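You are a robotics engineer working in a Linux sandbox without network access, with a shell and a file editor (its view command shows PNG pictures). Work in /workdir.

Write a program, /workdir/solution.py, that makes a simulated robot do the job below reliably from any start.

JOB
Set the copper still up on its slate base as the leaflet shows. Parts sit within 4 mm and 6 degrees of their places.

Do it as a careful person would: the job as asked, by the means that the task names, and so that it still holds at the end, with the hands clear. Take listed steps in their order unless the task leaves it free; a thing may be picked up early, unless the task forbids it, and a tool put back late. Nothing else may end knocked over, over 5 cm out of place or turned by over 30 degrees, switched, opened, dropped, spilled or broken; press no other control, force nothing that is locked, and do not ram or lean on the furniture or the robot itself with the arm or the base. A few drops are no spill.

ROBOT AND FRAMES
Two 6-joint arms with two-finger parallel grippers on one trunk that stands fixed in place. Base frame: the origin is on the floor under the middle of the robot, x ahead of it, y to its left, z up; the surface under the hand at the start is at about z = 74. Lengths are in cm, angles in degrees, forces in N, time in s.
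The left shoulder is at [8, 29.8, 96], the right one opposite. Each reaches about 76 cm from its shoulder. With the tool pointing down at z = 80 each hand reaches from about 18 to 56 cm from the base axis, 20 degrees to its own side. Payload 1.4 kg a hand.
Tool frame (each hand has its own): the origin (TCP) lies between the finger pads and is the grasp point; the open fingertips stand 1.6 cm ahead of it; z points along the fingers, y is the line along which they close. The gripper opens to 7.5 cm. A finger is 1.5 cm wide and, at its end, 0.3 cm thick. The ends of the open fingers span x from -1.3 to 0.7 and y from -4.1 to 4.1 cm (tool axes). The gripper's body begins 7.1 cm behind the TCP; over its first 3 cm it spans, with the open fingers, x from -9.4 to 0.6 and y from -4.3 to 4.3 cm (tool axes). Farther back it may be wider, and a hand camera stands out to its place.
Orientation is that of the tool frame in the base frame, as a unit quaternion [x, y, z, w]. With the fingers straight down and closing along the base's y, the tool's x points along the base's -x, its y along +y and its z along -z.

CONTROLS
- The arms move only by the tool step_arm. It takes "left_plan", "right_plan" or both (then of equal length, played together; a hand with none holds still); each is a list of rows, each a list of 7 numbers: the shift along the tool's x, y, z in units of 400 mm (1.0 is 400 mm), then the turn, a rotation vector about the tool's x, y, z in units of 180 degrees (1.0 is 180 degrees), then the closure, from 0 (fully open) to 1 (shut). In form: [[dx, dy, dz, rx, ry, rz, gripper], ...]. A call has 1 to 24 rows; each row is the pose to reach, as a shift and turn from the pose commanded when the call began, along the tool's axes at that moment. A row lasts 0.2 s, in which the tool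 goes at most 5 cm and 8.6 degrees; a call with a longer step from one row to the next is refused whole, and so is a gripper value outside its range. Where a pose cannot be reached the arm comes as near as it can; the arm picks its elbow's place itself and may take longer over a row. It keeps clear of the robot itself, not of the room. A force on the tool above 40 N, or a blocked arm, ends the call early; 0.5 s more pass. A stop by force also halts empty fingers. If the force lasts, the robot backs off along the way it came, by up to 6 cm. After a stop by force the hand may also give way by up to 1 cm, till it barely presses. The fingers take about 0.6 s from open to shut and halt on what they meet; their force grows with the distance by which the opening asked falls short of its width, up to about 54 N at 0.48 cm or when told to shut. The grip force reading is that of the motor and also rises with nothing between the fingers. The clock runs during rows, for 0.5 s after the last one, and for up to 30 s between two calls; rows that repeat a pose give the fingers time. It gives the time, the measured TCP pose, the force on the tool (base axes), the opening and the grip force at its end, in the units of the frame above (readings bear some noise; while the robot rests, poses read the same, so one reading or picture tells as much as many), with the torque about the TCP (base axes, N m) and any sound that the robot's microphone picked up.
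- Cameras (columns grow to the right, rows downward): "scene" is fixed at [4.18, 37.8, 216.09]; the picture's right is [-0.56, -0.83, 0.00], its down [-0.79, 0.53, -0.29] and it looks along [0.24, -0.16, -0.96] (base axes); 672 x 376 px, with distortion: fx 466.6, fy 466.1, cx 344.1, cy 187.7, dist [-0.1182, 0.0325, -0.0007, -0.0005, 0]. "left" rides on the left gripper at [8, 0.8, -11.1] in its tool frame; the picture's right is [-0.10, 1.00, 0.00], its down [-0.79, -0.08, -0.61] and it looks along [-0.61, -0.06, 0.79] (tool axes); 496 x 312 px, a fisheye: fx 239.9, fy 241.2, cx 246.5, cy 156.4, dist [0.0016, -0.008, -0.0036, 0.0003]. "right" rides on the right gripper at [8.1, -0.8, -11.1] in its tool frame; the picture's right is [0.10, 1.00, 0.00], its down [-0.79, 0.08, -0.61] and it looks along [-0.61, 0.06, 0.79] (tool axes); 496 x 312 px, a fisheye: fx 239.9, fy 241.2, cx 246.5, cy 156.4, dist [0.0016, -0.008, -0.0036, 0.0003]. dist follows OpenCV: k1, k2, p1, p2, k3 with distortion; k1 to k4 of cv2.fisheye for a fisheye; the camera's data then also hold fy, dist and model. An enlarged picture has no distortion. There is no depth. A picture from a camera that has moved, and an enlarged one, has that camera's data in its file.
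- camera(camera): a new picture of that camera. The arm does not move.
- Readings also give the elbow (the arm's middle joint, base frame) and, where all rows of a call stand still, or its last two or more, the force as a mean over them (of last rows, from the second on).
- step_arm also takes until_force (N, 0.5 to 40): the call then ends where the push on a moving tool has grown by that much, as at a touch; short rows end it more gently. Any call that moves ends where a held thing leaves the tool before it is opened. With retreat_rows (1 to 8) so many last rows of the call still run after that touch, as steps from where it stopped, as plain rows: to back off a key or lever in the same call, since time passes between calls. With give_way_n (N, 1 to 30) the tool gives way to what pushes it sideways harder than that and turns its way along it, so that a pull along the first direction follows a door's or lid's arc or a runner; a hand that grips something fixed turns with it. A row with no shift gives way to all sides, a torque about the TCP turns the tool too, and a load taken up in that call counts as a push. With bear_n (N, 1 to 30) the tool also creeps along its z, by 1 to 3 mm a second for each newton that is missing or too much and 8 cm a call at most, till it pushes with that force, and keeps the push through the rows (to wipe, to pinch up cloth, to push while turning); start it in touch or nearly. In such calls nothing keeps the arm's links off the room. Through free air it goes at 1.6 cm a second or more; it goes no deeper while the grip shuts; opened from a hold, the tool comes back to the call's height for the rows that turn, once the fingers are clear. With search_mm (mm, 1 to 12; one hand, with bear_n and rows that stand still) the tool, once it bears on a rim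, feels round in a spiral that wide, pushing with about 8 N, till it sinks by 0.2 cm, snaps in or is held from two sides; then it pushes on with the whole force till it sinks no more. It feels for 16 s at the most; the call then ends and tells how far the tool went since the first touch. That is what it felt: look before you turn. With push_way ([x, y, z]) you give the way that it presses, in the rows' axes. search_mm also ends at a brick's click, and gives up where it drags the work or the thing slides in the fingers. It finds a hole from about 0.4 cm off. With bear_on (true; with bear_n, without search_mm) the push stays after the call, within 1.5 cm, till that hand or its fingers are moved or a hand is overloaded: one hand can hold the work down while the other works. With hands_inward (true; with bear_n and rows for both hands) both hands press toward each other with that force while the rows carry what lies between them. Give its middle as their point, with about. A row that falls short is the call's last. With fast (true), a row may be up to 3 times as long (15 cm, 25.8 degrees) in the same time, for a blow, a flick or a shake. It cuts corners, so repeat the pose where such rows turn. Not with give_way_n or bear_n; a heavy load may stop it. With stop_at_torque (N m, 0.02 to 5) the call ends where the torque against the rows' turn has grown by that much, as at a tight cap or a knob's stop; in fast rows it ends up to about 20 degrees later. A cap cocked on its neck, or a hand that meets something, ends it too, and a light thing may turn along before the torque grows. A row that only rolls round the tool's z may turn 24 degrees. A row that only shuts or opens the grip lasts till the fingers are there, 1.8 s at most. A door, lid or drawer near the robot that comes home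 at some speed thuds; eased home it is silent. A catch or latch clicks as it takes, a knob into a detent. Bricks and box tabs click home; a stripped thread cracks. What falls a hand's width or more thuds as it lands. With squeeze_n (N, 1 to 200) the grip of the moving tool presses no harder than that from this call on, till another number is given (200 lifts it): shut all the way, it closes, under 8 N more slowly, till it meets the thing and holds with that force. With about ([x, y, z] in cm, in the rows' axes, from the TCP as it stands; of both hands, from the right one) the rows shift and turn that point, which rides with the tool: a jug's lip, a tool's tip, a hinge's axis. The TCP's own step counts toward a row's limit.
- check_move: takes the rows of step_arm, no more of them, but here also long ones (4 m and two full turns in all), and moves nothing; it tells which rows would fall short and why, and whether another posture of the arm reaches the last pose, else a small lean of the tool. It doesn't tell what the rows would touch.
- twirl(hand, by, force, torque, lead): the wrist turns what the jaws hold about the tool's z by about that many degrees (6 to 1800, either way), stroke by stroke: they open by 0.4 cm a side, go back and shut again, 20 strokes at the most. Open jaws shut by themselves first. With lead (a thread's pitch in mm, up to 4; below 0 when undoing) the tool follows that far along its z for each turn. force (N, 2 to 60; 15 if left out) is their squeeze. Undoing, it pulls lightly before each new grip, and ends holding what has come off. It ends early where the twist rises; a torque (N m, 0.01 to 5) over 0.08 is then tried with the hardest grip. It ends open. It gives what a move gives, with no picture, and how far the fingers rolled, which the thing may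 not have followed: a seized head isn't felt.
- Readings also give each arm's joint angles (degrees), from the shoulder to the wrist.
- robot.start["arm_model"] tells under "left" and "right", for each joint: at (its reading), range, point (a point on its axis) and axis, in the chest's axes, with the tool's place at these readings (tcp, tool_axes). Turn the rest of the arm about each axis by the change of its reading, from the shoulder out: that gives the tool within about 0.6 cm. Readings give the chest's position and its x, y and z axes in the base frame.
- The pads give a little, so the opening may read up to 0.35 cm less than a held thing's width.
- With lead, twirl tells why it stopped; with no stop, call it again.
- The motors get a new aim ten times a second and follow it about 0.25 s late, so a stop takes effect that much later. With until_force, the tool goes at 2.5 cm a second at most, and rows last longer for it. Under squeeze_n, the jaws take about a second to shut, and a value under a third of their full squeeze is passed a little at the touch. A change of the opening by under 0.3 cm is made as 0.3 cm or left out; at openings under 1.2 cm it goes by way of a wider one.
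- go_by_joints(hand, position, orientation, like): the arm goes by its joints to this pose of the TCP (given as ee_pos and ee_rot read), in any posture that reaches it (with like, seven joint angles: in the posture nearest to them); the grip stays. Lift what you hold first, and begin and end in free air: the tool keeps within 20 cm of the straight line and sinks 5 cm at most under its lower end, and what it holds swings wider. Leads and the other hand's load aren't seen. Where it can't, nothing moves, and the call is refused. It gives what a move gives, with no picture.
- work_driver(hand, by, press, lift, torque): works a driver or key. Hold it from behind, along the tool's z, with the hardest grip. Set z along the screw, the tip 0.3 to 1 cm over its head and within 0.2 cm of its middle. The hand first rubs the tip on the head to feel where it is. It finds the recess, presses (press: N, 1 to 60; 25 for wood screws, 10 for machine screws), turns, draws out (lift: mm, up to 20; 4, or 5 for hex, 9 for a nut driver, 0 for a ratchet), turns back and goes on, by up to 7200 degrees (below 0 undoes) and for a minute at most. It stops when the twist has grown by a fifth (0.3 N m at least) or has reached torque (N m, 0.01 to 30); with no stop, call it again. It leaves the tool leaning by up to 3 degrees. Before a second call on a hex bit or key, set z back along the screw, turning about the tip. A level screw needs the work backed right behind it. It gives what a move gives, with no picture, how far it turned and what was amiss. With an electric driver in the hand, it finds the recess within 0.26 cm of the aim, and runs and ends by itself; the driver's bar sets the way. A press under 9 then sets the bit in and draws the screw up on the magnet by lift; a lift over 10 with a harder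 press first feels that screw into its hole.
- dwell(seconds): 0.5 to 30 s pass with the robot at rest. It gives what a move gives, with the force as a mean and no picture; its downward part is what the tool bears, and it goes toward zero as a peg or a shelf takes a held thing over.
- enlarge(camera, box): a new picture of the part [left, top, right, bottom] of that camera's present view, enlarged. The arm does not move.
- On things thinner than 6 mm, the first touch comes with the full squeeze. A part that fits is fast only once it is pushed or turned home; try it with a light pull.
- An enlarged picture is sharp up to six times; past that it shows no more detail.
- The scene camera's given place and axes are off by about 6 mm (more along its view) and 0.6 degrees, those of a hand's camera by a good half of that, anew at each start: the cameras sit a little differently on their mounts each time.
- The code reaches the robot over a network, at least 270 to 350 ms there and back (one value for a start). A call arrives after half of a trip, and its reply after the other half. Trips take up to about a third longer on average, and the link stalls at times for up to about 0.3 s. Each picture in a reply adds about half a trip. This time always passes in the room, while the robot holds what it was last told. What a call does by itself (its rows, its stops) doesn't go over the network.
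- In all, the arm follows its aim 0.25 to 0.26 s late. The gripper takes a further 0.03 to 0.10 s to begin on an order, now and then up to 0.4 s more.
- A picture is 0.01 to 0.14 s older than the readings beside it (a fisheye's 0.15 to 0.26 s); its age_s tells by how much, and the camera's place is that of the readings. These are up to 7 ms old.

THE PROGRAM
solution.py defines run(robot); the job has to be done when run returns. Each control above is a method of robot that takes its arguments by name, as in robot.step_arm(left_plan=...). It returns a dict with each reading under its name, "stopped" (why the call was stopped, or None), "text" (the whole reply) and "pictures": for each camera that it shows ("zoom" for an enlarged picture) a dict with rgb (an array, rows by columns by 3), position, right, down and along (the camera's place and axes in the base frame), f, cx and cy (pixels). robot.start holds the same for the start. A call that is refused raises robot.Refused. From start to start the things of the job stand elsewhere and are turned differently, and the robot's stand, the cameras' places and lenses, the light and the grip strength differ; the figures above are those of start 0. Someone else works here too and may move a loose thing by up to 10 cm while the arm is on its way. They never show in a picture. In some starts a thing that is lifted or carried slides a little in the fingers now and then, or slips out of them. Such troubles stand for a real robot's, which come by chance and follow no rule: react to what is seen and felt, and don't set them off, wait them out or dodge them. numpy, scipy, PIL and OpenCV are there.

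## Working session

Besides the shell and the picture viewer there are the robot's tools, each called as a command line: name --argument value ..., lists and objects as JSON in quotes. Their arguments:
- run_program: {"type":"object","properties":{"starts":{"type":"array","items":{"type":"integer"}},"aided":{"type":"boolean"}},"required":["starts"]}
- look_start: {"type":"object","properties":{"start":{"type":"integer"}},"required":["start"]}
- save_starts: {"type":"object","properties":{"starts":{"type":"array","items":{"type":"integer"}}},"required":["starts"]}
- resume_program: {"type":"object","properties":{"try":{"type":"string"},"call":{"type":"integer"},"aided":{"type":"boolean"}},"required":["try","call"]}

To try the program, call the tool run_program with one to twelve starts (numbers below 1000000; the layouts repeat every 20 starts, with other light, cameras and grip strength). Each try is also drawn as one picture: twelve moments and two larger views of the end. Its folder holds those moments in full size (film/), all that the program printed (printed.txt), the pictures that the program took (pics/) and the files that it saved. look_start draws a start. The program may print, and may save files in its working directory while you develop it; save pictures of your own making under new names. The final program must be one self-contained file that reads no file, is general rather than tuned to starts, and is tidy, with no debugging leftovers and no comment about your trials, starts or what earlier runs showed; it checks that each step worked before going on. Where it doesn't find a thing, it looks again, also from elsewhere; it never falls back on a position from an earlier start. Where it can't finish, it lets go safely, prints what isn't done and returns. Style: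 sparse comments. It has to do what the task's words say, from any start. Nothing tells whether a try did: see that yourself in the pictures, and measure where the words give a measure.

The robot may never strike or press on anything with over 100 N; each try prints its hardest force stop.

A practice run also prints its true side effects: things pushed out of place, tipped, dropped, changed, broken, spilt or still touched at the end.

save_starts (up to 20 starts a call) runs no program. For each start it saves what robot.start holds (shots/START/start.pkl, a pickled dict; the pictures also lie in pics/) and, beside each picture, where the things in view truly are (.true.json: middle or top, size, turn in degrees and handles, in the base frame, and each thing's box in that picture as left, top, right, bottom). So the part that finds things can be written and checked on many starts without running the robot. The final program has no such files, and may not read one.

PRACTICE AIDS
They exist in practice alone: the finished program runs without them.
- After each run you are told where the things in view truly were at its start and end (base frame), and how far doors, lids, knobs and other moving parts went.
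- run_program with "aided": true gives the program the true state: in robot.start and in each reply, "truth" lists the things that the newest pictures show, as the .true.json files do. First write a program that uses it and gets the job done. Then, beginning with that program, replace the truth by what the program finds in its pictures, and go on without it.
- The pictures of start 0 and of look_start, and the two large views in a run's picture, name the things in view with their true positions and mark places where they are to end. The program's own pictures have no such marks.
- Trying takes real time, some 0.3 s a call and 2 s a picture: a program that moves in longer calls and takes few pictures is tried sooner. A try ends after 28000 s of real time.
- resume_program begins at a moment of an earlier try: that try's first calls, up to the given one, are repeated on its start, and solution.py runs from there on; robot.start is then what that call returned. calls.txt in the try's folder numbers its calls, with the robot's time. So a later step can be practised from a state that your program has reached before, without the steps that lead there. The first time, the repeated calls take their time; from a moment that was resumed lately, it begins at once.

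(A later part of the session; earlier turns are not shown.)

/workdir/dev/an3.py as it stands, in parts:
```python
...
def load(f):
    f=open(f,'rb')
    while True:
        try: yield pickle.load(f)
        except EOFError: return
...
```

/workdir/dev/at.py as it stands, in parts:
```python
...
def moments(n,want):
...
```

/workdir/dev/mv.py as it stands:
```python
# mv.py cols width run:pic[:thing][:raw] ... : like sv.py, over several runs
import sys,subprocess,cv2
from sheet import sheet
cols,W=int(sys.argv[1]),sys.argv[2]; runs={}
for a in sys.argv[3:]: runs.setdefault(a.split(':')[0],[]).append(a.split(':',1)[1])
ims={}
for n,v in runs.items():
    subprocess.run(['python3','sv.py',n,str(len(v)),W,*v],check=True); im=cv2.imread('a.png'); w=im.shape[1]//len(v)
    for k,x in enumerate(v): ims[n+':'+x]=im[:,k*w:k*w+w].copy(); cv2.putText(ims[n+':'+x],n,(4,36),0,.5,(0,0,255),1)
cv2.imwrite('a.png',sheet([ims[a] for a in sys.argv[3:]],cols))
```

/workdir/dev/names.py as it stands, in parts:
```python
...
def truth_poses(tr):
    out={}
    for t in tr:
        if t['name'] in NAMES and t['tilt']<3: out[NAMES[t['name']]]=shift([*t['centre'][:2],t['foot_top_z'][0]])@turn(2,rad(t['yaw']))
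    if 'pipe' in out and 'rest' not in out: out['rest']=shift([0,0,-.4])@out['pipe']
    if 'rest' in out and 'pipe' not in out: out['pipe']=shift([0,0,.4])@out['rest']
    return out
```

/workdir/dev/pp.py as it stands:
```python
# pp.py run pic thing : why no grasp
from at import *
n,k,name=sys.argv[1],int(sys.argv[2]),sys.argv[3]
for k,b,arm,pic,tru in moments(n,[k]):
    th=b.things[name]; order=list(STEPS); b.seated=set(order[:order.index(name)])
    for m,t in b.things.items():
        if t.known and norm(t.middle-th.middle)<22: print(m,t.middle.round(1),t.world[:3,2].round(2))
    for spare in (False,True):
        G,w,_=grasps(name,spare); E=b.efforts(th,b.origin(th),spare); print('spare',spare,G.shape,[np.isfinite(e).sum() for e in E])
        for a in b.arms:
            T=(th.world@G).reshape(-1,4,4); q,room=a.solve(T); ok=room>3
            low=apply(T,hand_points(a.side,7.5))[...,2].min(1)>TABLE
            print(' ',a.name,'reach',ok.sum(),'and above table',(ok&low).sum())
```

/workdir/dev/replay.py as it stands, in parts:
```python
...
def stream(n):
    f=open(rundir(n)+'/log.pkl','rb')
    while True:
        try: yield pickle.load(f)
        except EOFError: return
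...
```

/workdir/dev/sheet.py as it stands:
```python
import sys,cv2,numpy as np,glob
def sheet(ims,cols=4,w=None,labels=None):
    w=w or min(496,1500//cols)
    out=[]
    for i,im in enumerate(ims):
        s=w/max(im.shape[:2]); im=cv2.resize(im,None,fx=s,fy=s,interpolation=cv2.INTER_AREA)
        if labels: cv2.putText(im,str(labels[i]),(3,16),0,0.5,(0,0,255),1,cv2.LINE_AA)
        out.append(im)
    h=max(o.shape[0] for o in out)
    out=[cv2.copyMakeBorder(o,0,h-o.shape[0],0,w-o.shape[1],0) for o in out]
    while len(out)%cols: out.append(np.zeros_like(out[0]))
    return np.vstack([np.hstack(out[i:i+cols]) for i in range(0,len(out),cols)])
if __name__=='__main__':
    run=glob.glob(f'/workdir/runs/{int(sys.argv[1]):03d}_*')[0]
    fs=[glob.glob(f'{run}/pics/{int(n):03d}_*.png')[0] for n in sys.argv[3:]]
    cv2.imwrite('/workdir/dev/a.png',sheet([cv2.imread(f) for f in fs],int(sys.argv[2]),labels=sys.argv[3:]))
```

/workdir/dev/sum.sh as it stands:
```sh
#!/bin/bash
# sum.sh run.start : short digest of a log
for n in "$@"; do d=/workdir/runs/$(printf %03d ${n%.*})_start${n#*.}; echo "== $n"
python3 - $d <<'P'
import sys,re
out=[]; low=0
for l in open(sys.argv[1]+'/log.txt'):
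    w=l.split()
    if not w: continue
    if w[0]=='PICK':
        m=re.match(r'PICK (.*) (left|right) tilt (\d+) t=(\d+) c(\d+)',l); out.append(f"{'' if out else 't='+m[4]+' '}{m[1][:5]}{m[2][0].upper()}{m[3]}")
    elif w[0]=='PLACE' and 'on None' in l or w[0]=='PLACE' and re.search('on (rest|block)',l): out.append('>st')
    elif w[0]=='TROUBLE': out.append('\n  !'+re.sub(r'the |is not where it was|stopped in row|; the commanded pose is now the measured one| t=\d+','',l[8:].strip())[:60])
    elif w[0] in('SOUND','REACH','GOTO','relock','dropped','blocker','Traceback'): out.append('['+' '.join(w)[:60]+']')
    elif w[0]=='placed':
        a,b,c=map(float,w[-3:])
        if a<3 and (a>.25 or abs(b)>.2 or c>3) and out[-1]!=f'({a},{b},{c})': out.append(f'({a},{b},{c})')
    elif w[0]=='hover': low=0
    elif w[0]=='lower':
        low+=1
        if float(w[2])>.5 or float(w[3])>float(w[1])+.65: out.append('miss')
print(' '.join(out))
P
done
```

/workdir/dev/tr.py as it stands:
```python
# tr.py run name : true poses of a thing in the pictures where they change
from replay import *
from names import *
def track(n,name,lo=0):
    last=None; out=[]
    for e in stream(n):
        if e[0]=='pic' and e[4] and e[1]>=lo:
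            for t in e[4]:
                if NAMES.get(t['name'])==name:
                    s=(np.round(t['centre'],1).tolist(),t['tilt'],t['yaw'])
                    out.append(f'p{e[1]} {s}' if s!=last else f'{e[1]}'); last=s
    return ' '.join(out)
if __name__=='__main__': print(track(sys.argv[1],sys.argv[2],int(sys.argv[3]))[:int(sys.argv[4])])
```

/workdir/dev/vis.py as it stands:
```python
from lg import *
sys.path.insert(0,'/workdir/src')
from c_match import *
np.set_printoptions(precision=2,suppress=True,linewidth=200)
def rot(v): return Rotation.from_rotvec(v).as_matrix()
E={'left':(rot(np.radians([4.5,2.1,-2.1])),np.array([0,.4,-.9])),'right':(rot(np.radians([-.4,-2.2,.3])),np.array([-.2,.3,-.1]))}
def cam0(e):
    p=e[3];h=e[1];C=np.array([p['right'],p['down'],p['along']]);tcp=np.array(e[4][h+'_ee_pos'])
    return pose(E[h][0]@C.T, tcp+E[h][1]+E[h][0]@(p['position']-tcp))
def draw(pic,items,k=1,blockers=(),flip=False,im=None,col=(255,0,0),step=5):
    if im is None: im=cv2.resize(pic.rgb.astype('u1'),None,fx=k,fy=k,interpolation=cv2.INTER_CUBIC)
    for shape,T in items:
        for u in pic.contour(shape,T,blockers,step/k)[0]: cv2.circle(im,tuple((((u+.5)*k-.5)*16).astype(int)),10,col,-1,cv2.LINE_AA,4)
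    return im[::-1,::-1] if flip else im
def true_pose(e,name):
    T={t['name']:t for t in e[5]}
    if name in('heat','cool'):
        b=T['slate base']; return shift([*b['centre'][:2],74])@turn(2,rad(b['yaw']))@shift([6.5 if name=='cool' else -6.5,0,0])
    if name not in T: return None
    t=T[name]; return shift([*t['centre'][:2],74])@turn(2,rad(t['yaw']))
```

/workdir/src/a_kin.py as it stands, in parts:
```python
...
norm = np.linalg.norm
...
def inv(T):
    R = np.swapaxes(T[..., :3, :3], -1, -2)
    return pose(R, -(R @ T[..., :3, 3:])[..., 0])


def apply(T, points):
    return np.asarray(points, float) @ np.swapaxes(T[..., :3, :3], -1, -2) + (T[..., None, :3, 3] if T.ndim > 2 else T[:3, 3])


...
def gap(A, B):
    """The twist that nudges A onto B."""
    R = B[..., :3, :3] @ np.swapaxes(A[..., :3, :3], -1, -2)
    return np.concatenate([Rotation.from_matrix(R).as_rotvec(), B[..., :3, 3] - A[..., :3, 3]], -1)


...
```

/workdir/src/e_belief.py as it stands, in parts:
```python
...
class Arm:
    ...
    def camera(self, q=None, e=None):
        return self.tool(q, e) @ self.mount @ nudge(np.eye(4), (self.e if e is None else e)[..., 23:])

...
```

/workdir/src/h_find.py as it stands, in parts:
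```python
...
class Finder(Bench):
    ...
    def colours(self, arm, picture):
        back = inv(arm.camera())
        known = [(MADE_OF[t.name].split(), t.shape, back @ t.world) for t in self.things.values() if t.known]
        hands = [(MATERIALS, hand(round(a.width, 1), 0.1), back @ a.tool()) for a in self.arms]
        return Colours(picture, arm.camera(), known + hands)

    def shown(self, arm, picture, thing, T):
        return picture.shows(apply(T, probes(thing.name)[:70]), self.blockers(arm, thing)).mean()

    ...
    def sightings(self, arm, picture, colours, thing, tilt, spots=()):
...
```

run_program --starts '[100,101,102,103,104,105,106,107,108,109]' --aided true

```text
start 100: the program ran to its end; ended at 1123 s after 541 calls; force stops 0; side effects: none; picture: runs/023_start100/film.png
truly, at the start (base frame, cm): slate base middle [53.5, 6.7, 75.2], turned 143.0 degrees; spirit burner middle [33.3, 41.5, 75.8], turned -35.0 degrees; low tripod middle [45.6, 34.0, 76.7], turned 91.0 degrees; copper pot middle [48.3, 55.9, 77.3], turned -78.0 degrees; steam plate middle [64.3, 28.6, 75.3], turned -153.0 degrees; copper column middle [36.1, 52.7, 76.9], turned 178.0 degrees; lavender basket middle [54.5, 29.1, 76.2], turned 83.0 degrees; copper dome middle [35.8, 30.5, 76.9], turned 87.0 degrees; blue bottle middle [54.1, -13.7, 76.7], turned 143.0 degrees; bottle funnel middle [44.2, -22.4, 75.6], turned 10.0 degrees; tall tripod middle [32.8, -39.9, 78.9], turned 75.0 degrees; cooling bucket middle [51.6, -27.7, 77.5], turned 74.0 degrees; cooling coil middle [29.8, -10.6, 78.9], turned 115.0 degrees; swan-neck pipe middle [34.3, 10.6, 78.0], turned -97.0 degrees; dial thermometer middle [52.3, -38.7, 75.3], turned -81.0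 degrees; parts block middle [34.0, -25.0, 75.0], turned -90.0 degrees
truly, at the end (base frame, cm): slate base middle [53.5, 6.7, 75.2], turned 143.0 degrees; spirit burner middle [58.7, 2.8, 77.6], turned -121.0 degrees; low tripod middle [58.7, 2.9, 78.5], turned 22.0 degrees; copper pot middle [58.7, 2.9, 83.8], turned -154.0 degrees; steam plate middle [58.7, 2.9, 87.1], turned 141.0 degrees; copper column middle [58.7, 2.9, 89.2], turned 102.0 degrees; lavender basket middle [58.8, 2.9, 91.1], turned 47.0 degrees; copper dome middle [58.6, 2.9, 94.2], turned 120.0 degrees; blue bottle middle [48.3, 10.6, 78.5], turned -153.0 degrees; bottle funnel middle [48.3, 10.6, 81.8], turned 74.0 degrees; tall tripod middle [48.3, 10.6, 80.7], turned 142.0 degrees; cooling bucket middle [48.3, 10.6, 88.4], turned 147.0 degrees; cooling coil middle [48.3, 10.7, 88.9], turned 163.0 degrees; swan-neck pipe middle [53.5, 6.8, 96.4], turned 143.0 degrees; dial thermometer middle [58.6, 2.9, 99.9], turned -67.0 degrees; parts block middle [34.0, -25.0, 75.0], turned -90.0 degrees
The still is set up.
1123 57

start 101: the program ran to its end; ended at 1085 s after 528 calls; force stops 0; side effects: none; picture: runs/023_start101/film.png
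truly, at the start (base frame, cm): slate base middle [58.5, 4.8, 75.2], turned -93.0 degrees; spirit burner middle [30.5, 43.3, 75.8], turned 124.0 degrees; low tripod middle [41.3, 39.4, 76.7], turned 119.0 degrees; copper pot middle [62.6, 25.8, 77.3], turned -82.0 degrees; steam plate middle [26.3, 16.9, 75.3], turned 150.0 degrees; copper column middle [57.6, 41.2, 76.9], turned -91.0 degrees; lavender basket middle [29.4, -9.6, 76.2], turned 123.0 degrees; copper dome middle [50.3, 58.3, 76.9], turned 22.0 degrees; blue bottle middle [51.9, -42.4, 76.7], turned -110.0 degrees; bottle funnel middle [45.1, -6.6, 75.6], turned 84.0 degrees; tall tripod middle [54.0, -31.0, 78.9], turned -147.0 degrees; cooling bucket middle [54.5, -18.1, 77.5], turned -53.0 degrees; cooling coil middle [43.0, -32.7, 78.9], turned 68.0 degrees; swan-neck pipe middle [41.6, 7.3, 78.0], turned -105.0 degrees; dial thermometer middle [43.6, -13.2, 75.3], turned 155.0 degrees; parts block middle [34.0, -25.0, 75.0], turned -90.0 degrees
truly, at the end (base frame, cm): slate base middle [58.5, 4.8, 75.2], turned -93.0 degrees; spirit burner middle [58.7, 11.3, 77.6], turned 1.0 degrees; low tripod middle [58.7, 11.2, 78.5], turned 30.0 degrees; copper pot middle [58.8, 11.2, 83.8], turned -93.0 degrees; steam plate middle [58.8, 11.1, 87.1], turned -140.0 degrees; copper column middle [58.9, 11.2, 89.2], turned -111.0 degrees; lavender basket middle [58.8, 11.3, 91.1], turned -168.0 degrees; copper dome middle [58.9, 11.1, 94.2], turned -19.0 degrees; blue bottle middle [58.2, -1.8, 78.5], turned -93.0 degrees; bottle funnel middle [58.2, -1.7, 81.8], turned 49.0 degrees; tall tripod middle [58.2, -1.7, 80.7], turned -92.0 degrees; cooling bucket middle [58.3, -1.8, 88.4], turned -7.0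 degrees; cooling coil middle [58.3, -1.8, 88.9], turned 159.0 degrees; swan-neck pipe middle [58.6, 4.7, 96.4], turned -93.0 degrees; dial thermometer middle [58.9, 11.1, 99.9], turned 153.0 degrees; parts block middle [34.0, -25.0, 75.0], turned -90.0 degrees
The still is set up.
1085 54

start 102: the program ran to its end; ended at 1080 s after 498 calls; force stops 0; side effects: none; picture: runs/023_start102/film.png
truly, at the start (base frame, cm): slate base middle [51.0, -6.7, 75.2], turned -92.0 degrees; spirit burner middle [31.1, 13.2, 75.8], turned 5.0 degrees; low tripod middle [34.2, 21.4, 76.7], turned -125.0 degrees; copper pot middle [42.3, 34.8, 77.3], turned 122.0 degrees; steam plate middle [46.2, 18.8, 75.3], turned -45.0 degrees; copper column middle [62.6, 28.3, 76.9], turned -56.0 degrees; lavender basket middle [53.6, 32.3, 76.2], turned 41.0 degrees; copper dome middle [28.4, 37.5, 76.9], turned 90.0 degrees; blue bottle middle [40.8, -6.1, 76.7], turned 152.0 degrees; bottle funnel middle [49.4, -48.0, 75.6], turned -174.0 degrees; tall tripod middle [46.0, -34.3, 78.9], turned 113.0 degrees; cooling bucket middle [61.7, -38.5, 77.5], turned -34.0 degrees; cooling coil middle [67.8, -14.0, 78.9], turned -67.0 degrees; swan-neck pipe middle [32.6, -3.0, 78.0], turned -91.0 degrees; dial thermometer middle [55.7, -25.7, 75.3], turned 30.0 degrees; parts block middle [34.0, -30.0, 75.0], turned -90.0 degrees
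truly, at the end (base frame, cm): slate base middle [51.0, -6.7, 75.2], turned -92.0 degrees; spirit burner middle [51.1, -0.3, 77.6], turned 103.0 degrees; low tripod middle [51.1, -0.3, 78.5], turned 149.0 degrees; copper pot middle [51.1, -0.4, 83.8], turned 32.0 degrees; steam plate middle [51.1, -0.4, 87.1], turned -95.0 degrees; copper column middle [51.1, -0.4, 89.2], turned -97.0 degrees; lavender basket middle [51.1, -0.5, 91.1], turned -9.0 degrees; copper dome middle [51.2, -0.4, 94.2], turned -30.0 degrees; blue bottle middle [50.8, -13.2, 78.5], turned 151.0 degrees; bottle funnel middle [50.8, -13.1, 81.8], turned -125.0 degrees; tall tripod middle [50.8, -13.3, 80.7], turned 149.0 degrees; cooling bucket middle [50.8, -13.2, 88.4], turned -6.0 degrees; cooling coil middle [50.8, -13.2, 88.9], turned -121.0 degrees; swan-neck pipe middle [51.0, -6.8, 96.4], turned -92.0 degrees; dial thermometer middle [51.1, -0.3, 99.9], turned 38.0 degrees; parts block middle [34.0, -30.0, 75.0], turned -90.0 degrees
The still is set up.
1079 71

start 103: the program ran to its end; ended at 1002 s after 471 calls; force stops 0; side effects: none; picture: runs/023_start103/film.png
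truly, at the start (base frame, cm): slate base middle [47.7, -7.2, 75.2], turned 171.0 degrees; spirit burner middle [29.1, 34.4, 75.8], turned 1.0 degrees; low tripod middle [49.8, 12.8, 76.7], turned 39.0 degrees; copper pot middle [52.2, 38.4, 77.3], turned -167.0 degrees; steam plate middle [23.6, 16.0, 75.3], turned 31.0 degrees; copper column middle [35.3, 43.4, 76.9], turned -112.0 degrees; lavender basket middle [33.6, 12.1, 76.2], turned 38.0 degrees; copper dome middle [38.9, 28.0, 76.9], turned -81.0 degrees; blue bottle middle [58.8, -20.3, 76.7], turned 118.0 degrees; bottle funnel middle [60.9, -27.7, 75.6], turned 86.0 degrees; tall tripod middle [42.7, -29.1, 78.9], turned -22.0 degrees; cooling bucket middle [55.1, -40.1, 77.5], turned -80.0 degrees; cooling coil middle [44.0, -40.0, 78.9], turned -97.0 degrees; swan-neck pipe middle [27.7, -18.2, 78.0], turned -103.0 degrees; dial thermometer middle [40.7, -50.5, 75.3], turned -165.0 degrees; pipe rest middle [27.7, -18.2, 76.3], turned -103.0 degrees
truly, at the end (base frame, cm): slate base middle [47.7, -7.2, 75.2], turned 171.0 degrees; spirit burner middle [54.2, -8.3, 77.6], turned -118.0 degrees; low tripod middle [54.1, -8.3, 78.5], turned 51.0 degrees; copper pot middle [54.1, -8.3, 83.8], turned 144.0 degrees; steam plate middle [54.0, -8.3, 87.1], turned -9.0 degrees; copper column middle [54.1, -8.3, 89.2], turned 129.0 degrees; lavender basket middle [54.0, -8.4, 91.1], turned 19.0 degrees; copper dome middle [54.0, -8.3, 94.2], turned -122.0 degrees; blue bottle middle [41.2, -6.2, 78.5], turned -177.0 degrees; bottle funnel middle [41.2, -6.2, 81.8], turned -174.0 degrees; tall tripod middle [41.2, -6.2, 80.7], turned 51.0 degrees; cooling bucket middle [41.1, -6.2, 88.4], turned -22.0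 degrees; cooling coil middle [41.2, -6.2, 88.9], turned -105.0 degrees; swan-neck pipe middle [47.6, -7.3, 96.4], turned 171.0 degrees; dial thermometer middle [54.0, -8.4, 99.9], turned -164.0 degrees; parts block middle [29.0, -40.0, 75.0], turned -90.0 degrees
The still is set up.
1002 52

start 104: the program ran to its end; ended at 1095 s after 540 calls; force stops 0; side effects: none; picture: runs/023_start104/film.png
truly, at the start (base frame, cm): slate base middle [59.5, 15.3, 75.2], turned -7.0 degrees; spirit burner middle [31.9, 17.3, 75.8], turned -142.0 degrees; low tripod middle [63.7, 44.5, 76.7], turned -28.0 degrees; copper pot middle [37.5, 32.3, 77.3], turned -142.0 degrees; steam plate middle [38.8, 43.9, 75.3], turned 11.0 degrees; copper column middle [40.4, 56.0, 76.9], turned -102.0 degrees; lavender basket middle [48.7, 27.8, 76.2], turned -84.0 degrees; copper dome middle [67.3, 61.4, 76.9], turned 101.0 degrees; blue bottle middle [60.2, 2.0, 76.7], turned 96.0 degrees; bottle funnel middle [48.4, 1.5, 75.6], turned -105.0 degrees; tall tripod middle [73.0, -30.7, 78.9], turned -118.0 degrees; cooling bucket middle [48.0, -22.2, 77.5], turned -125.0 degrees; cooling coil middle [33.5, -5.3, 78.9], turned -1.0 degrees; swan-neck pipe middle [39.5, 15.9, 78.0], turned -96.0 degrees; dial thermometer middle [47.3, -36.8, 75.3], turned -42.0 degrees; pipe rest middle [39.5, 15.9, 76.3], turned -96.0 degrees
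truly, at the end (base frame, cm): slate base middle [59.5, 15.3, 75.2], turned -7.0 degrees; spirit burner middle [53.1, 16.0, 77.6], turned -170.0 degrees; low tripod middle [53.0, 16.1, 78.5], turned -128.0 degrees; copper pot middle [53.0, 16.1, 83.8], turned 131.0 degrees; steam plate middle [53.0, 16.0, 87.1], turned -106.0 degrees; copper column middle [53.0, 16.0, 89.2], turned 162.0 degrees; lavender basket middle [52.9, 16.0, 91.1], turned -41.0 degrees; copper dome middle [53.1, 16.0, 94.2], turned 74.0 degrees; blue bottle middle [66.0, 14.4, 78.5], turned 99.0 degrees; bottle funnel middle [66.0, 14.4, 81.8], turned -111.0 degrees; tall tripod middle [66.0, 14.3, 80.7], turned -128.0 degrees; cooling bucket middle [66.1, 14.3, 88.4], turned -91.0 degrees; cooling coil middle [66.1, 14.3, 88.9], turned 72.0 degrees; swan-neck pipe middle [59.6, 15.1, 96.4], turned -8.0 degrees; dial thermometer middle [53.2, 16.0, 99.9], turned 41.0 degrees
The still is set up.
1094 69

start 105: the program ran to its end; ended at 1040 s after 527 calls; force stops 0; side effects: none; picture: runs/023_start105/film.png
truly, at the start (base frame, cm): slate base middle [63.7, 7.9, 75.2], turned -100.0 degrees; spirit burner middle [66.1, 29.7, 75.8], turned -2.0 degrees; low tripod middle [54.3, 54.7, 76.7], turned 114.0 degrees; copper pot middle [40.2, 41.4, 77.3], turned -22.0 degrees; steam plate middle [53.5, 28.6, 75.3], turned 29.0 degrees; copper column middle [39.9, 15.8, 76.9], turned 49.0 degrees; lavender basket middle [50.1, 15.9, 76.2], turned -38.0 degrees; copper dome middle [67.5, 39.9, 76.9], turned -40.0 degrees; blue bottle middle [62.3, -29.1, 76.7], turned 15.0 degrees; bottle funnel middle [34.4, 6.0, 75.6], turned -153.0 degrees; tall tripod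 middle [55.3, -35.0, 78.9], turned -12.0 degrees; cooling bucket middle [56.6, -44.6, 77.5], turned -42.0 degrees; cooling coil middle [46.3, -31.8, 78.9], turned -103.0 degrees; swan-neck pipe middle [44.3, -2.5, 78.0], turned -77.0 degrees; dial thermometer middle [45.2, -23.5, 75.3], turned 169.0 degrees; parts block middle [39.0, -25.0, 75.0], turned -90.0 degrees
truly, at the end (base frame, cm): slate base middle [63.7, 7.9, 75.2], turned -100.0 degrees; spirit burner middle [64.9, 14.3, 77.6], turned -13.0 degrees; low tripod middle [64.8, 14.4, 78.5], turned 19.0 degrees; copper pot middle [64.9, 14.4, 83.8], turned -104.0 degrees; steam plate middle [65.0, 14.3, 87.1], turned 38.0 degrees; copper column middle [64.9, 14.3, 89.2], turned 7.0 degrees; lavender basket middle [64.9, 14.3, 91.1], turned -9.0 degrees; copper dome middle [64.9, 14.3, 94.2], turned -61.0 degrees; blue bottle middle [62.6, 1.5, 78.5], turned 112.0 degrees; bottle funnel middle [62.6, 1.5, 81.8], turned -144.0 degrees; tall tripod middle [62.5, 1.5, 80.7], turned 21.0 degrees; cooling bucket middle [62.6, 1.5, 88.4], turned -24.0 degrees; cooling coil middle [62.5, 1.5, 88.9], turned -29.0 degrees; swan-neck pipe middle [63.7, 7.9, 96.4], turned -100.0 degrees; dial thermometer middle [64.9, 14.4, 99.9], turned -163.0 degrees; parts block middle [39.0, -25.0, 75.0], turned -90.0 degrees
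The still is set up.
1040 50

start 106: the program ran to its end; ended at 1300 s after 651 calls; force stops 0; side effects: none; picture: runs/023_start106/film.png
truly, at the start (base frame, cm): slate base middle [66.7, -12.9, 75.2], turned 161.0 degrees; spirit burner middle [63.1, 5.2, 75.8], turned 14.0 degrees; low tripod middle [58.4, 40.3, 76.7], turned -126.0 degrees; copper pot middle [63.8, 24.0, 77.3], turned 79.0 degrees; steam plate middle [46.4, 42.1, 75.3], turned 50.0 degrees; copper column middle [50.7, 27.5, 76.9], turned -98.0 degrees; lavender basket middle [55.3, 12.2, 76.2], turned 110.0 degrees; copper dome middle [33.5, 26.4, 76.9], turned -124.0 degrees; blue bottle middle [32.4, -47.7, 76.7], turned -160.0 degrees; bottle funnel middle [39.3, -48.9, 75.6], turned 74.0 degrees; tall tripod middle [65.0, -41.4, 78.9], turned 104.0 degrees; cooling bucket middle [55.4, -31.6, 77.5], turned 1.0 degrees; cooling coil middle [44.5, -41.3, 78.9], turned -126.0 degrees; swan-neck pipe middle [35.9, -7.7, 78.0], turned -99.0 degrees; dial thermometer middle [43.1, -9.2, 75.3], turned 155.0 degrees; parts block middle [39.0, -35.0, 75.0], turned -90.0 degrees
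truly, at the end (base frame, cm): slate base middle [66.7, -12.9, 75.2], turned 161.0 degrees; spirit burner middle [72.9, -15.0, 77.6], turned -6.0 degrees; low tripod middle [72.8, -15.1, 78.5], turned 162.0 degrees; copper pot middle [72.9, -15.0, 83.8], turned 80.0 degrees; steam plate middle [72.9, -15.0, 87.1], turned 72.0 degrees; copper column middle [72.9, -15.0, 89.2], turned -137.0 degrees; lavender basket middle [73.0, -15.1, 91.1], turned 90.0 degrees; copper dome middle [72.9, -15.1, 94.2], turned -164.0 degrees; blue bottle middle [60.6, -10.8, 78.5], turned -39.0 degrees; bottle funnel middle [60.6, -10.8, 81.8], turned 75.0 degrees; tall tripod middle [60.5, -10.8, 80.7], turned 162.0 degrees; cooling bucket middle [60.6, -10.8, 88.4], turned 53.0 degrees; cooling coil middle [60.6, -10.8, 88.9], turned -39.0 degrees; swan-neck pipe middle [66.8, -12.9, 96.4], turned 161.0 degrees; dial thermometer middle [73.0, -15.0, 99.9], turned 96.0 degrees; parts block middle [39.0, -35.0, 75.0], turned -90.0 degrees
The still is set up.
1300 61

start 107: the program ran to its end; ended at 1076 s after 522 calls; force stops 0; side effects: none; picture: runs/023_start107/film.png
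truly, at the start (base frame, cm): slate base middle [52.9, 2.6, 75.2], turned -71.0 degrees; spirit burner middle [40.4, 31.3, 75.8], turned 110.0 degrees; low tripod middle [57.3, 54.3, 76.7], turned -23.0 degrees; copper pot middle [63.5, 31.7, 77.3], turned 121.0 degrees; steam plate middle [47.9, 27.9, 75.3], turned 84.0 degrees; copper column middle [32.1, 40.1, 76.9], turned 52.0 degrees; lavender basket middle [34.4, 20.5, 76.2], turned -87.0 degrees; copper dome middle [42.3, 42.8, 76.9], turned -158.0 degrees; blue bottle middle [29.4, -11.9, 76.7], turned -73.0 degrees; bottle funnel middle [42.3, -15.8, 75.6], turned -118.0 degrees; tall tripod middle [52.5, -26.2, 78.9], turned 123.0 degrees; cooling bucket middle [69.8, -21.4, 77.5], turned 44.0 degrees; cooling coil middle [36.7, -42.3, 78.9], turned 166.0 degrees; swan-neck pipe middle [34.5, 1.4, 78.0], turned -86.0 degrees; dial thermometer middle [70.1, -11.4, 75.3], turned 114.0 degrees; pipe rest middle [34.5, 1.4, 76.3], turned -86.0 degrees
truly, at the end (base frame, cm): slate base middle [52.9, 2.6, 75.2], turned -71.0 degrees; spirit burner middle [50.7, 8.7, 77.6], turned -20.0 degrees; low tripod middle [50.8, 8.6, 78.5], turned -70.0 degrees; copper pot middle [50.8, 8.6, 83.8], turned 92.0 degrees; steam plate middle [50.8, 8.6, 87.1], turned -45.0 degrees; copper column middle [50.9, 8.6, 89.2], turned -67.0 degrees; lavender basket middle [51.0, 8.7, 91.1], turned -27.0 degrees; copper dome middle [51.0, 8.6, 94.2], turned -158.0 degrees; blue bottle middle [55.1, -3.5, 78.5], turned -43.0 degrees; bottle funnel middle [55.1, -3.6, 81.8], turned -68.0 degrees; tall tripod middle [55.1, -3.6, 80.7], turned 169.0 degrees; cooling bucket middle [55.2, -3.6, 88.4], turned 64.0 degrees;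 cooling coil middle [55.2, -3.6, 88.9], turned -101.0 degrees; swan-neck pipe middle [53.1, 2.5, 96.4], turned -71.0 degrees; dial thermometer middle [51.0, 8.5, 99.9], turned 138.0 degrees; parts block middle [34.0, -25.0, 75.0], turned -90.0 degrees
The still is set up.
1076 57

start 108: the program ran to its end; ended at 1341 s after 541 calls; force stops 0; side effects: none; picture: runs/023_start108/film.png
truly, at the start (base frame, cm): slate base middle [70.5, -1.3, 75.2], turned -17.0 degrees; spirit burner middle [45.1, -5.3, 75.8], turned -90.0 degrees; low tripod middle [34.4, 33.1, 76.7], turned 9.0 degrees; copper pot middle [43.7, 15.9, 77.3], turned -9.0 degrees; steam plate middle [47.7, 49.3, 75.3], turned -48.0 degrees; copper column middle [61.0, 20.2, 76.9], turned -38.0 degrees; lavender basket middle [56.6, 40.2, 76.2], turned 111.0 degrees; copper dome middle [38.3, 44.5, 76.9], turned -135.0 degrees; blue bottle middle [45.1, 3.7, 76.7], turned -177.0 degrees; bottle funnel middle [41.9, -35.1, 75.6], turned 138.0 degrees; tall tripod middle [52.0, -17.3, 78.9], turned 8.0 degrees; cooling bucket middle [67.2, -25.4, 77.5], turned 55.0 degrees; cooling coil middle [58.5, -28.8, 78.9], turned 95.0 degrees; swan-neck pipe middle [34.0, 3.7, 78.0], turned -92.0 degrees; dial thermometer middle [27.3, -14.9, 75.3], turned -98.0 degrees; parts block middle [34.0, -25.0, 75.0], turned -90.0 degrees
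truly, at the end (base frame, cm): slate base middle [63.7, -3.2, 75.2], turned -17.0 degrees; spirit burner middle [57.6, -1.3, 77.6], turned -98.0 degrees; low tripod middle [57.6, -1.2, 78.5], turned -17.0 degrees; copper pot middle [57.6, -1.2, 83.8], turned -47.0 degrees; steam plate middle [57.6, -1.2, 87.1], turned -16.0 degrees; copper column middle [61.0, 20.2, 76.9], turned -38.0 degrees; lavender basket middle [56.6, 40.2, 76.2], turned 111.0 degrees; copper dome middle [38.3, 44.5, 76.9], turned -135.0 degrees; blue bottle middle [70.0, -5.2, 78.5], turned 124.0 degrees; bottle funnel middle [70.1, -5.1, 81.8], turned 149.0 degrees; tall tripod middle [70.0, -5.2, 80.7], turned -17.0 degrees; cooling bucket middle [70.0, -5.2, 88.4], turned 67.0 degrees; cooling coil middle [70.1, -5.2, 88.9], turned 152.0 degrees; swan-neck pipe middle [34.0, 3.7, 78.0], turned -92.0 degrees; dial thermometer middle [27.3, -14.9, 75.3], turned -98.0 degrees; parts block middle [34.0, -25.0, 75.0], turned -90.0 degrees
Stopped: the column would not be seated
Not in place: column, basket, dome, pipe, thermometer
1341 255

start 109: the program ran to its end; ended at 982 s after 454 calls; force stops 0; side effects: none; picture: runs/023_start109/film.png
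truly, at the start (base frame, cm): slate base middle [43.2, -1.3, 75.2], turned -81.0 degrees; spirit burner middle [26.4, 36.2, 75.8], turned 86.0 degrees; low tripod middle [56.3, 38.8, 76.7], turned -82.0 degrees; copper pot middle [51.3, 20.2, 77.3], turned -169.0 degrees; steam plate middle [58.1, 30.9, 75.3], turned 8.0 degrees; copper column middle [35.1, 19.2, 76.9], turned 136.0 degrees; lavender basket middle [47.7, 47.2, 76.2], turned 25.0 degrees; copper dome middle [36.3, 31.9, 76.9], turned 7.0 degrees; blue bottle middle [40.1, -33.3, 76.7], turned 97.0 degrees; bottle funnel middle [30.3, -44.5, 75.6], turned 133.0 degrees; tall tripod middle [64.4, -21.9, 78.9], turned 73.0 degrees; cooling bucket middle [41.6, -22.1, 77.5], turned -153.0 degrees; cooling coil middle [29.2, -11.1, 78.9], turned -29.0 degrees; swan-neck pipe middle [30.4, 3.0, 78.0], turned -89.0 degrees; dial thermometer middle [52.5, -47.0, 75.3], turned -178.0 degrees; pipe rest middle [30.4, 3.0, 76.3], turned -89.0 degrees
truly, at the end (base frame, cm): slate base middle [43.2, -1.3, 75.2], turned -81.0 degrees; spirit burner middle [42.1, 5.2, 77.6], turned -95.0 degrees; low tripod middle [42.1, 5.1, 78.5], turned -80.0 degrees; copper pot middle [42.1, 5.1, 83.8], turned 120.0 degrees; steam plate middle [42.1, 5.1, 87.1], turned -3.0 degrees; copper column middle [42.1, 5.1, 89.2], turned 145.0 degrees; lavender basket middle [42.0, 5.0, 91.1], turned 25.0 degrees; copper dome middle [42.1, 5.1, 94.2], turned 38.0 degrees; blue bottle middle [44.3, -7.7, 78.5], turned 116.0 degrees; tall tripod middle [44.2, -7.7, 80.7], turned 58.0 degrees; cooling bucket middle [44.2, -7.8, 88.4], turned 167.0 degrees; cooling coil middle [44.2, -7.7, 88.9], turned -108.0 degrees; swan-neck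 pipe middle [43.2, -1.2, 96.4], turned -81.0 degrees; dial thermometer middle [42.2, 5.2, 99.9], turned -89.0 degrees; parts block middle [29.0, -30.0, 75.0], turned -90.0 degrees
The still is set up.
982 53
```

```bash
cd /workdir/dev; ./sum.sh $(for s in 100 101 102 103 104 105 106 107 108 109; do echo 23.$s; done) | cut -c1-260; awk '/PICK coil/,0' ../runs/023_start108/log.txt | sed -n 24,50p | cut -c1-130
```

```text
== 23.100
t=98 burneL35 bottlR35 miss funneR35 low tL35 tall R45 potL35 buckeR45 steamL45 coilL35 columL45 baskeL45 domeL50 pipeR71 thermR55
== 23.101
t=86 burneL35 bottlR35 funneR35 low tL35 tall R40 potL35 buckeR45 steamL35 coilR50 columL40 baskeL45 domeL45 pipeL51 miss thermL50
== 23.102
t=99 burneL30 bottlR35 funneR35 low tL35 tall R35 potL35 buckeR35 steamL35 coilR50 
  !coil  c273 coilR55 columL35 baskeL40 domeL40 pipeL45 thermR45
== 23.103
t=73 burneL40 bottlR35 funneR35 low tR40 tall R35 potL45 buckeR35 steamR35 coilR35 (0.34,-0.06,1.69) columL50 baskeR35 domeR55 pipeR30 thermR45
== 23.104
t=53 burneL35 bottlL45 funneL45 low tL35 
  !low tripod  c124 low tL50 tall R80 potL35 buckeL55 steamL35 coilL60 columL35 baskeL35 domeL60 pipeL47 thermR45 >st thermL40
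== 23.105
t=74 burneL40 bottlR50 funneR50 low tL45 tall R55 potL45 buckeR55 steamL50 coilR65 columL50 baskeL55 domeL55 pipeL53 thermL55
== 23.106
t=70 burneR55 bottlR35 funneR35 low tL35 >st low tR55 tall R40 potL35 >st potR60 buckeR40 steamL35 >st steamR55 coilR50 columR65 baskeR60 (0.28,-0.04,0.61) domeR65 pipeR56 thermL35 >st thermR70
== 23.107
t=87 burneL35 bottlL35 funneR35 low tL35 tall R40 potL35 buckeR50 steamL35 miss coilR50 columL35 baskeL35 domeL35 pipeL57 thermR55
== 23.108
t=136 baseR45 burneR35 bottlR55 funneR55 low tL40 tall R65 potR40 buckeR60 steamL45 coilR70 
  !column  c390 
  !column  c404 
  !column  c476 
  !column  c515
== 23.109
t=96 burneL0 bottlR35 funneR35 low tL35 tall R35 potL35 buckeR35 steamL35 coilR35 columR35 baskeL35 domeL35 pipeL47 thermR40
   p151 c378 coil:82 bucket:84
     hover 6.40 0.02 6.32 0.18
   p152 c380 coil:84 bucket:77
     hover 3.90 0.03 3.64 0.32
   p153 c382 coil:84 bucket:65
     hover 2.25 0.05 2.00 0.37
   p154 c384 coil:95 bucket:71
     lower 1.15 0.06 1.11 0.13
   p155 c386 bucket:69 tall t:61
     lower 0.10 0.08 0.02 0.23
   p156 c390 coil:84 bucket:82
     placed coil 0.05 -0.08 0.08
     placed coil 0.05 -0.08 0.08
     plan column inf
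     plan column inf
TROUBLE the column is not where it was t=829 c390
   p157 c396 basket:58 low tr:44 pot:74 base:80
   p157 c396
   p158 c398 basket:58 base:95
   p158 c398
   p159 c400 low tr:48 pot:69 steam :70 tall t:52 bucket:70 coil:54 base:87
     sighted column 180 0.74 0.00 0.51 0 62.14 19.50 76.92
   p159 c400
   p160 c402
     sighted column 0 1.00 0.00 0.89 1 62.06 19.65 76.73
   p160 c402
   p161 c404 column:68
```

```bash
cd /workdir/dev; grep -n "column" ../runs/023_start108/log.txt | grep -v "^[0-9]*:   p" | head -30 | cut -c1-130; python3 pp.py 23.108 161 column;  python3 pp.py 23.108 156 column; grep "PICK column" ../runs/021_start88/log.txt
```

```text
11:     sighted column 0 0.81 0.00 1.00 0 61.87 20.79 76.59
355:     plan column inf
356:     plan column inf
357:TROUBLE the column is not where it was t=829 c390
363:     sighted column 180 0.74 0.00 0.51 0 62.14 19.50 76.92
366:     sighted column 0 1.00 0.00 0.89 1 62.06 19.65 76.73
369:     plan column inf
370:     plan column inf
371:TROUBLE the column is not where it was t=892 c404
396:     sighted column 89 0.62 0.00 0.29 0 21.32 -6.67 76.66
400:     sighted column 89 0.57 0.00 0.53 1 20.84 6.82 77.45
405:     sighted column 0 0.89 0.65 0.31 0 61.76 19.34 76.94
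427:     sighted column 0 0.84 0.00 1.00 0 61.82 19.54 76.87
436:     sighted column 0 0.70 0.00 0.71 0 61.72 19.45 76.92
439:     sighted column 0 1.02 0.00 1.00 1 61.87 19.67 76.88
442:     plan column inf
443:     plan column inf
444:TROUBLE the column is not where it was t=1118 c476
466:     sighted column 0 0.89 0.00 0.94 0 61.84 19.58 76.85
475:     sighted column 0 0.71 0.00 0.84 0 61.75 19.48 76.91
478:     sighted column 0 0.99 0.00 1.00 1 61.97 19.71 76.86
482:     plan column inf
483:     plan column inf
484:TROUBLE the column is not where it was t=1245 c515
502:     sighted column 0 0.97 0.00 0.64 0 61.69 19.62 76.95
505:     sighted column 1 1.01 0.00 0.70 1 62.04 19.67 76.78
leaflet [69.9 36.3 87.1] [-0.  0.  1.]
burner [58.2 -2.  77.6] [ 0. -0.  1.]
low tripod [58.1 -2.  78.5] [ 0. -0.  1.]
column [62.1 19.5 76.9] [0. 0. 1.]
basket [57.8 39.6 76.2] [ 0.01 -0.    1.  ]
spare False (37, 36, 4, 4) [np.int64(0), np.int64(0)]
  left reach 202 and above table 130
  right reach 20 and above table 0
spare True (230, 36, 4, 4) [np.int64(0), np.int64(0)]
  left reach 691 and above table 340
  right reach 109 and above table 0
leaflet [69.9 36.3 87.1] [-0.  0.  1.]
burner [58.2 -2.  77.6] [ 0. -0.  1.]
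low tripod [58.1 -2.  78.5] [ 0. -0.  1.]
column [61.9 19.5 76.8] [0.01 0.   1.  ]
basket [57.8 39.6 76.2] [ 0.01 -0.    1.  ]
spare False (37, 36, 4, 4) [np.int64(0), np.int64(0)]
  left reach 203 and above table 135
  right reach 28 and above table 0
spare True (230, 36, 4, 4) [np.int64(0), np.int64(0)]
  left reach 695 and above table 356
  right reach 144 and above table 0
PICK column left tilt 50 t=862 c416 cpu 72
```

```bash
cd /workdir/dev; for s in 100 101 102 103 104 105 106 107 108 109; do echo $s $(grep -h "sighted leaflet" ../runs/023_start$s/log.txt | awk '{printf "%s/%s(%.0f,%.0f) ",$4,$6,$8,$9}'); done; python3 - <<'E'
from at import *
for n in ('23.108','21.88'):
  last=None
  for e in stream(n):
    if e[0]=='state' and 'leaflet' in e[2]['things']:
        T=e[2]['things']['leaflet']; v=np.r_[T[:2,3],np.degrees(np.arctan2(T[1,0],T[0,0]))].round()
        if last is None or np.abs(v-last).max()>1: print(n,e[1],v); last=v
E
cat lf.py | head -30
```

```text
100 0.50/0.96(76,38)
101 0.60/0.99(79,26)
102 0.48/0.54(85,-14) 0.68/0.97(80,26)
103 0.70/0.94(72,26)
104 0.61/0.93(83,43)
105 0.59/0.91(84,39)
106 0.46/0.54(84,25) 0.55/0.90(84,28)
107 0.58/0.93(78,35)
108 0.60/0.84(79,52)
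109 0.85/0.53(71,23)
23.108 21 [  72.   35. -120.]
21.88 4 [ 81.  35. -95.]
from col import *
from vis import draw
ims=[]
for n in ['14.1','14.2','16.23','16.24']:
    L=None
    for e in stream(n):
        if e[0]=='pic' and e[4]:
            L=truth_poses(e[4]).get('leaflet',L)
            if L is not None: break
    for k,pic,s,tr in tiles(n):
        if k in(6,11): ims.append(draw(pic,[(SHAPES['leaflet'],inv(s['cam'])@L)],1,flip=True,col=(0,255,0)))
show(ims,4)
```

```bash
cd /workdir/dev; grep -n -B3 -A2 "sighted leaflet" ../runs/023_start108/log.txt | cut -c1-120; cat > lfs.py <<'E'
from at import *
for n in sys.argv[1:]:
    L=B=base=tb=None
    for e in stream(n):
        if e[0]=='pic' and e[4]:
            tp=truth_poses(e[4]); L=tp.get('leaflet',L); tb=tp.get('base',tb) if tb is None else tb
        if e[0]=='state' and 'leaflet' in e[2]['things'] and B is None: B=e[2]['things']['leaflet']; k=e[1]; base=e[2]['things']['base']
        if B is not None and L is not None: break
        if e[0]=='pic' and e[1]>45: break
    if B is None or L is None: print(n,'none',B is None,end='; '); continue
    c=np.array([[-21,-9.6,0],[21,-9.6,0]]); d=apply(B,c)-apply(L,c)-(base-tb)[:3,3]
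    print(n,f'p{k}',norm(d,axis=1).round().astype(int),end='; ')
E
python3 lfs.py $(ls ../runs/*/log.txt | sed -E 's#../runs/0*([0-9]+)_start([0-9]+)/log.txt#\1.\2#' | grep -E "^(1[7-9]|2)")
```

```text
63-     sighted pipe 0 0.48 0.00 0.77 0 14.58 -53.74 77.93
64-   p20 c45
65-   p21 c47 bucket:68 coil:60 tall t:73 burner:67 column:68 base:76
66:     sighted leaflet 0 0.60 0.00 0.84 0 79.04 51.87 87.15
67-     sighted burner 0 0.53 0.00 0.84 0 75.89 -6.54 77.62
68-     sighted steam plate 0 0.47 0.00 1.00 0 74.85 32.78 75.33
17.40 none True; 17.46 p4 [1 1]; 17.48 none False; 17.51 none False; 17.52 p4 [0 0]; 17.55 none True; 18.44 p4 [1 0]; 18.45 p4 [1 0]; 18.54 p10 [1 1]; 18.56 none False; 18.57 p4 [1 1]; 18.59 p4 [1 1]; 18.60 none False; 18.71 p4 [1 0]; 19.61 p4 [1 0]; 19.62 p4 [1 0]; 19.63 none False; 19.67 p8 [1 0]; 19.69 p3 [3 1]; 19.70 p14 [1 1]; 19.73 p4 [1 1]; 19.78 p4 [1 0]; 20.61 none False; 20.62 p4 [1 0]; 20.63 p8 [1 1]; 20.64 p4 [1 0]; 20.69 p3 [3 1]; 20.70 none False; 20.73 p4 [1 1]; 20.74 none True; 20.78 p4 [1 0]; 20.79 p4 [1 0]; 21.80 p4 [1 0]; 21.81 p4 [1 0]; 21.82 p4 [1 1]; 21.83 p8 [1 1]; 21.84 p4 [1 1]; 21.85 p4 [1 1]; 21.86 p10 [1 1]; 21.87 p8 [1 0]; 21.88 p4 [1 0]; 21.90 none False; 23.100 none False; 23.101 p4 [1 0]; 23.102 p4 [1 1]; 23.103 p4 [1 0]; 23.104 p4 [1 0]; 23.105 p4 [1 0]; 23.106 none False; 23.107 p4 [1 0]; 23.108 none False; 23.109 p3 [3 1]; 
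```

```bash
cd /workdir/dev; rm -f a.png; python3 mv.py 4 370 23.108:4:raw 23.108:10:raw 23.108:16:raw 23.108:21:leaflet 17.40:4:raw 17.55:4:raw 20.74:4:raw 21.88:4:leaflet; sed -n 4,22p ../runs/023_start108/log.txt | cut -c1-110
```

```text
   p4 c8 base:73
     sighted block 0 1.16 0.00 1.00 0 36.06 -25.38 74.74
     sighted pipe 0 1.04 0.00 1.00 0 35.26 3.27 77.72
     sighted pot 0 1.02 0.00 1.00 0 44.60 15.82 77.03
     sighted bucket 1 0.99 0.00 1.00 0 69.44 -24.81 77.28
     sighted burner 0 0.98 0.00 1.00 0 46.52 -5.07 75.87
     sighted rest 0 0.87 0.00 1.00 0 35.22 3.39 76.14
     sighted column 0 0.81 0.00 1.00 0 61.87 20.79 76.59
     sighted bottle 1 0.79 0.00 1.00 0 46.31 3.81 76.82
     sighted tall tripod 0 0.78 0.00 0.93 0 53.90 -16.97 78.90
     sighted coil 0 0.75 0.00 1.00 0 60.63 -28.10 78.92
     sighted thermometer 53 0.53 0.00 1.00 0 75.75 19.72 74.52
   p4 c8
   p5 c10 pot:61 rest:44 pipe:63 bottle:72
     sighted dome 0 0.95 0.00 1.00 0 39.92 44.94 76.80
     sighted low tripod 0 0.92 0.00 1.00 0 35.82 33.48 76.93
     sighted thermometer 61 0.51 0.00 0.86 0 82.38 25.44 73.31
   p5 c10
   p6 c12
```

View /workdir/dev/a.png

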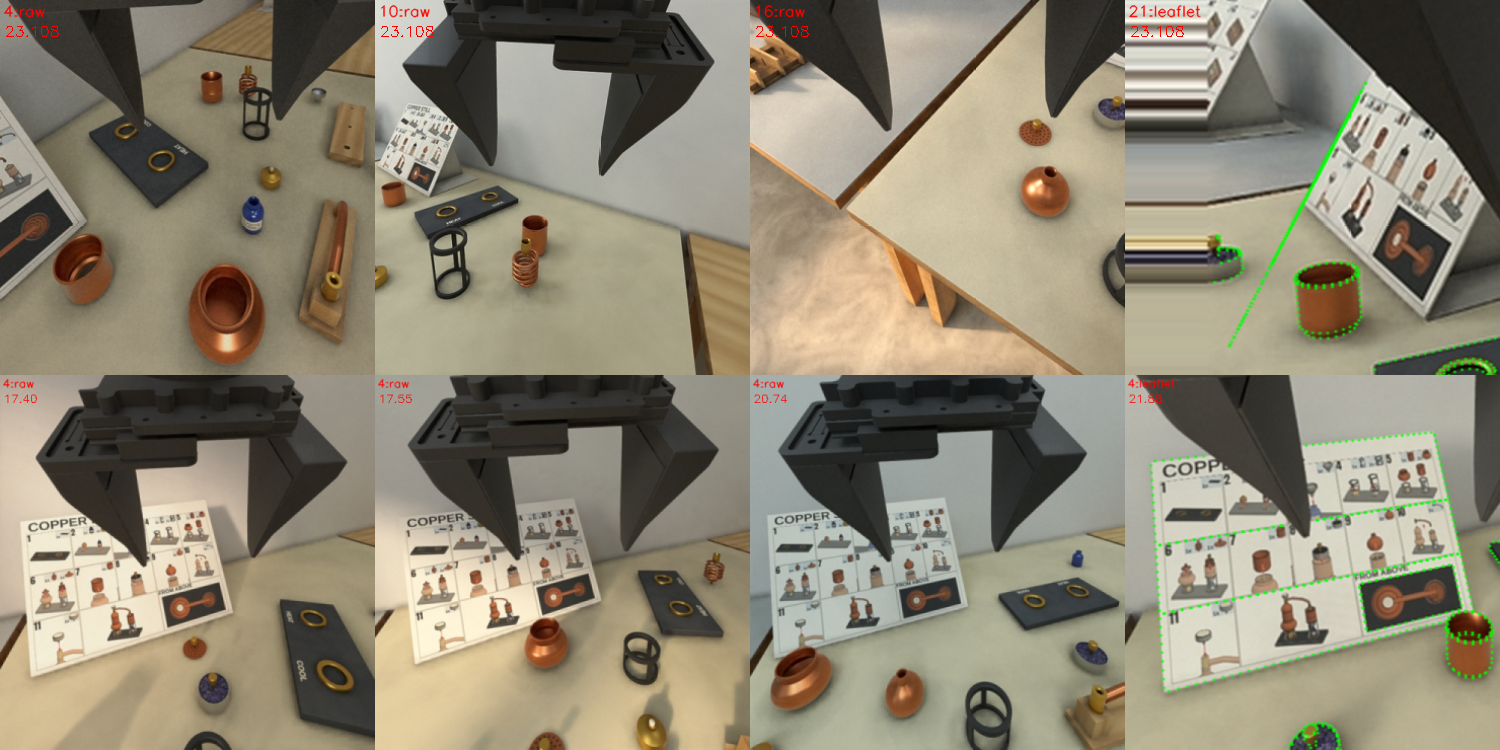

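```bash
cd /workdir/dev; cat > lft.py <<'E'
# leaflet detection on the first pictures of logged runs
from at import *
import time
TRUE={}
def truth(n):
    lay=int(n.split('.')[1])%20
    import json,glob
    for f in glob.glob(f'/workdir/shots/{lay}/pics/*.true.json'):
        j=json.load(open(f)); j=j if isinstance(j,list) else j['things']
        L=truth_poses(j).get('leaflet')
        if L is not None: return L
def test(n,pics):
    L=truth(n); out=[]
    for k,b,arm,pic,tru in moments(n,pics):
        th=b.things['leaflet']; th.known=False
        if L is None: continue
        sh=b.shown(arm,pic,th,inv(arm.camera())@L); t=time.time()
        col=b.colours(arm,pic); ss=list(b.sightings(arm,pic,col,th,0))
        ok=lambda s:norm(gap(s.world,L)[3:])<5 and norm(gap(s.world,L)[:3])<.1
        g=max([s for s in ss if ok(s)],key=lambda s:s.merit,default=None); f=max([s for s in ss if not ok(s)],key=lambda s:s.merit,default=None)
        if sh>.6 or (f and f.merit>.4): out.append(f"p{k}[{sh:.1f}] "+(f'{g.merit:.2f}/{g.match.score:.2f}' if g else '-')+(f' F{f.merit:.2f}/{f.match.score:.2f}' if f and f.merit>.35 else ''))
    print(n,'no truth' if L is None else '  '.join(out),flush=True)
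if __name__=='__main__':
    for n in sys.argv[1:]: test(n,[3,4,5,8,10,14,21])
E
python3 lft.py 17.40 17.55 20.74 23.108 23.100 23.101 23.104 23.106 18.56 18.60 20.61 19.63 21.90; python3 - <<'E'
from lft import *
print([None if truth(f'0.{k}') is None else (*truth(f'0.{k}')[:2,3].round().tolist(),round(np.degrees(np.arctan2(truth(f'0.{k}')[1,0],truth(f'0.{k}')[0,0])))) for k in range(20)])
E
```

```text
17.40 no truth
17.55 no truth
20.74 no truth
23.108 no truth
23.100 no truth
23.101 no truth
23.104 no truth
23.106 no truth
18.56 no truth
18.60 no truth
20.61 no truth
19.63 no truth
21.90 no truth
[None, None, None, None, None, None, None, None, None, None, None, None, None, None, None, None, None, None, None, None]
```

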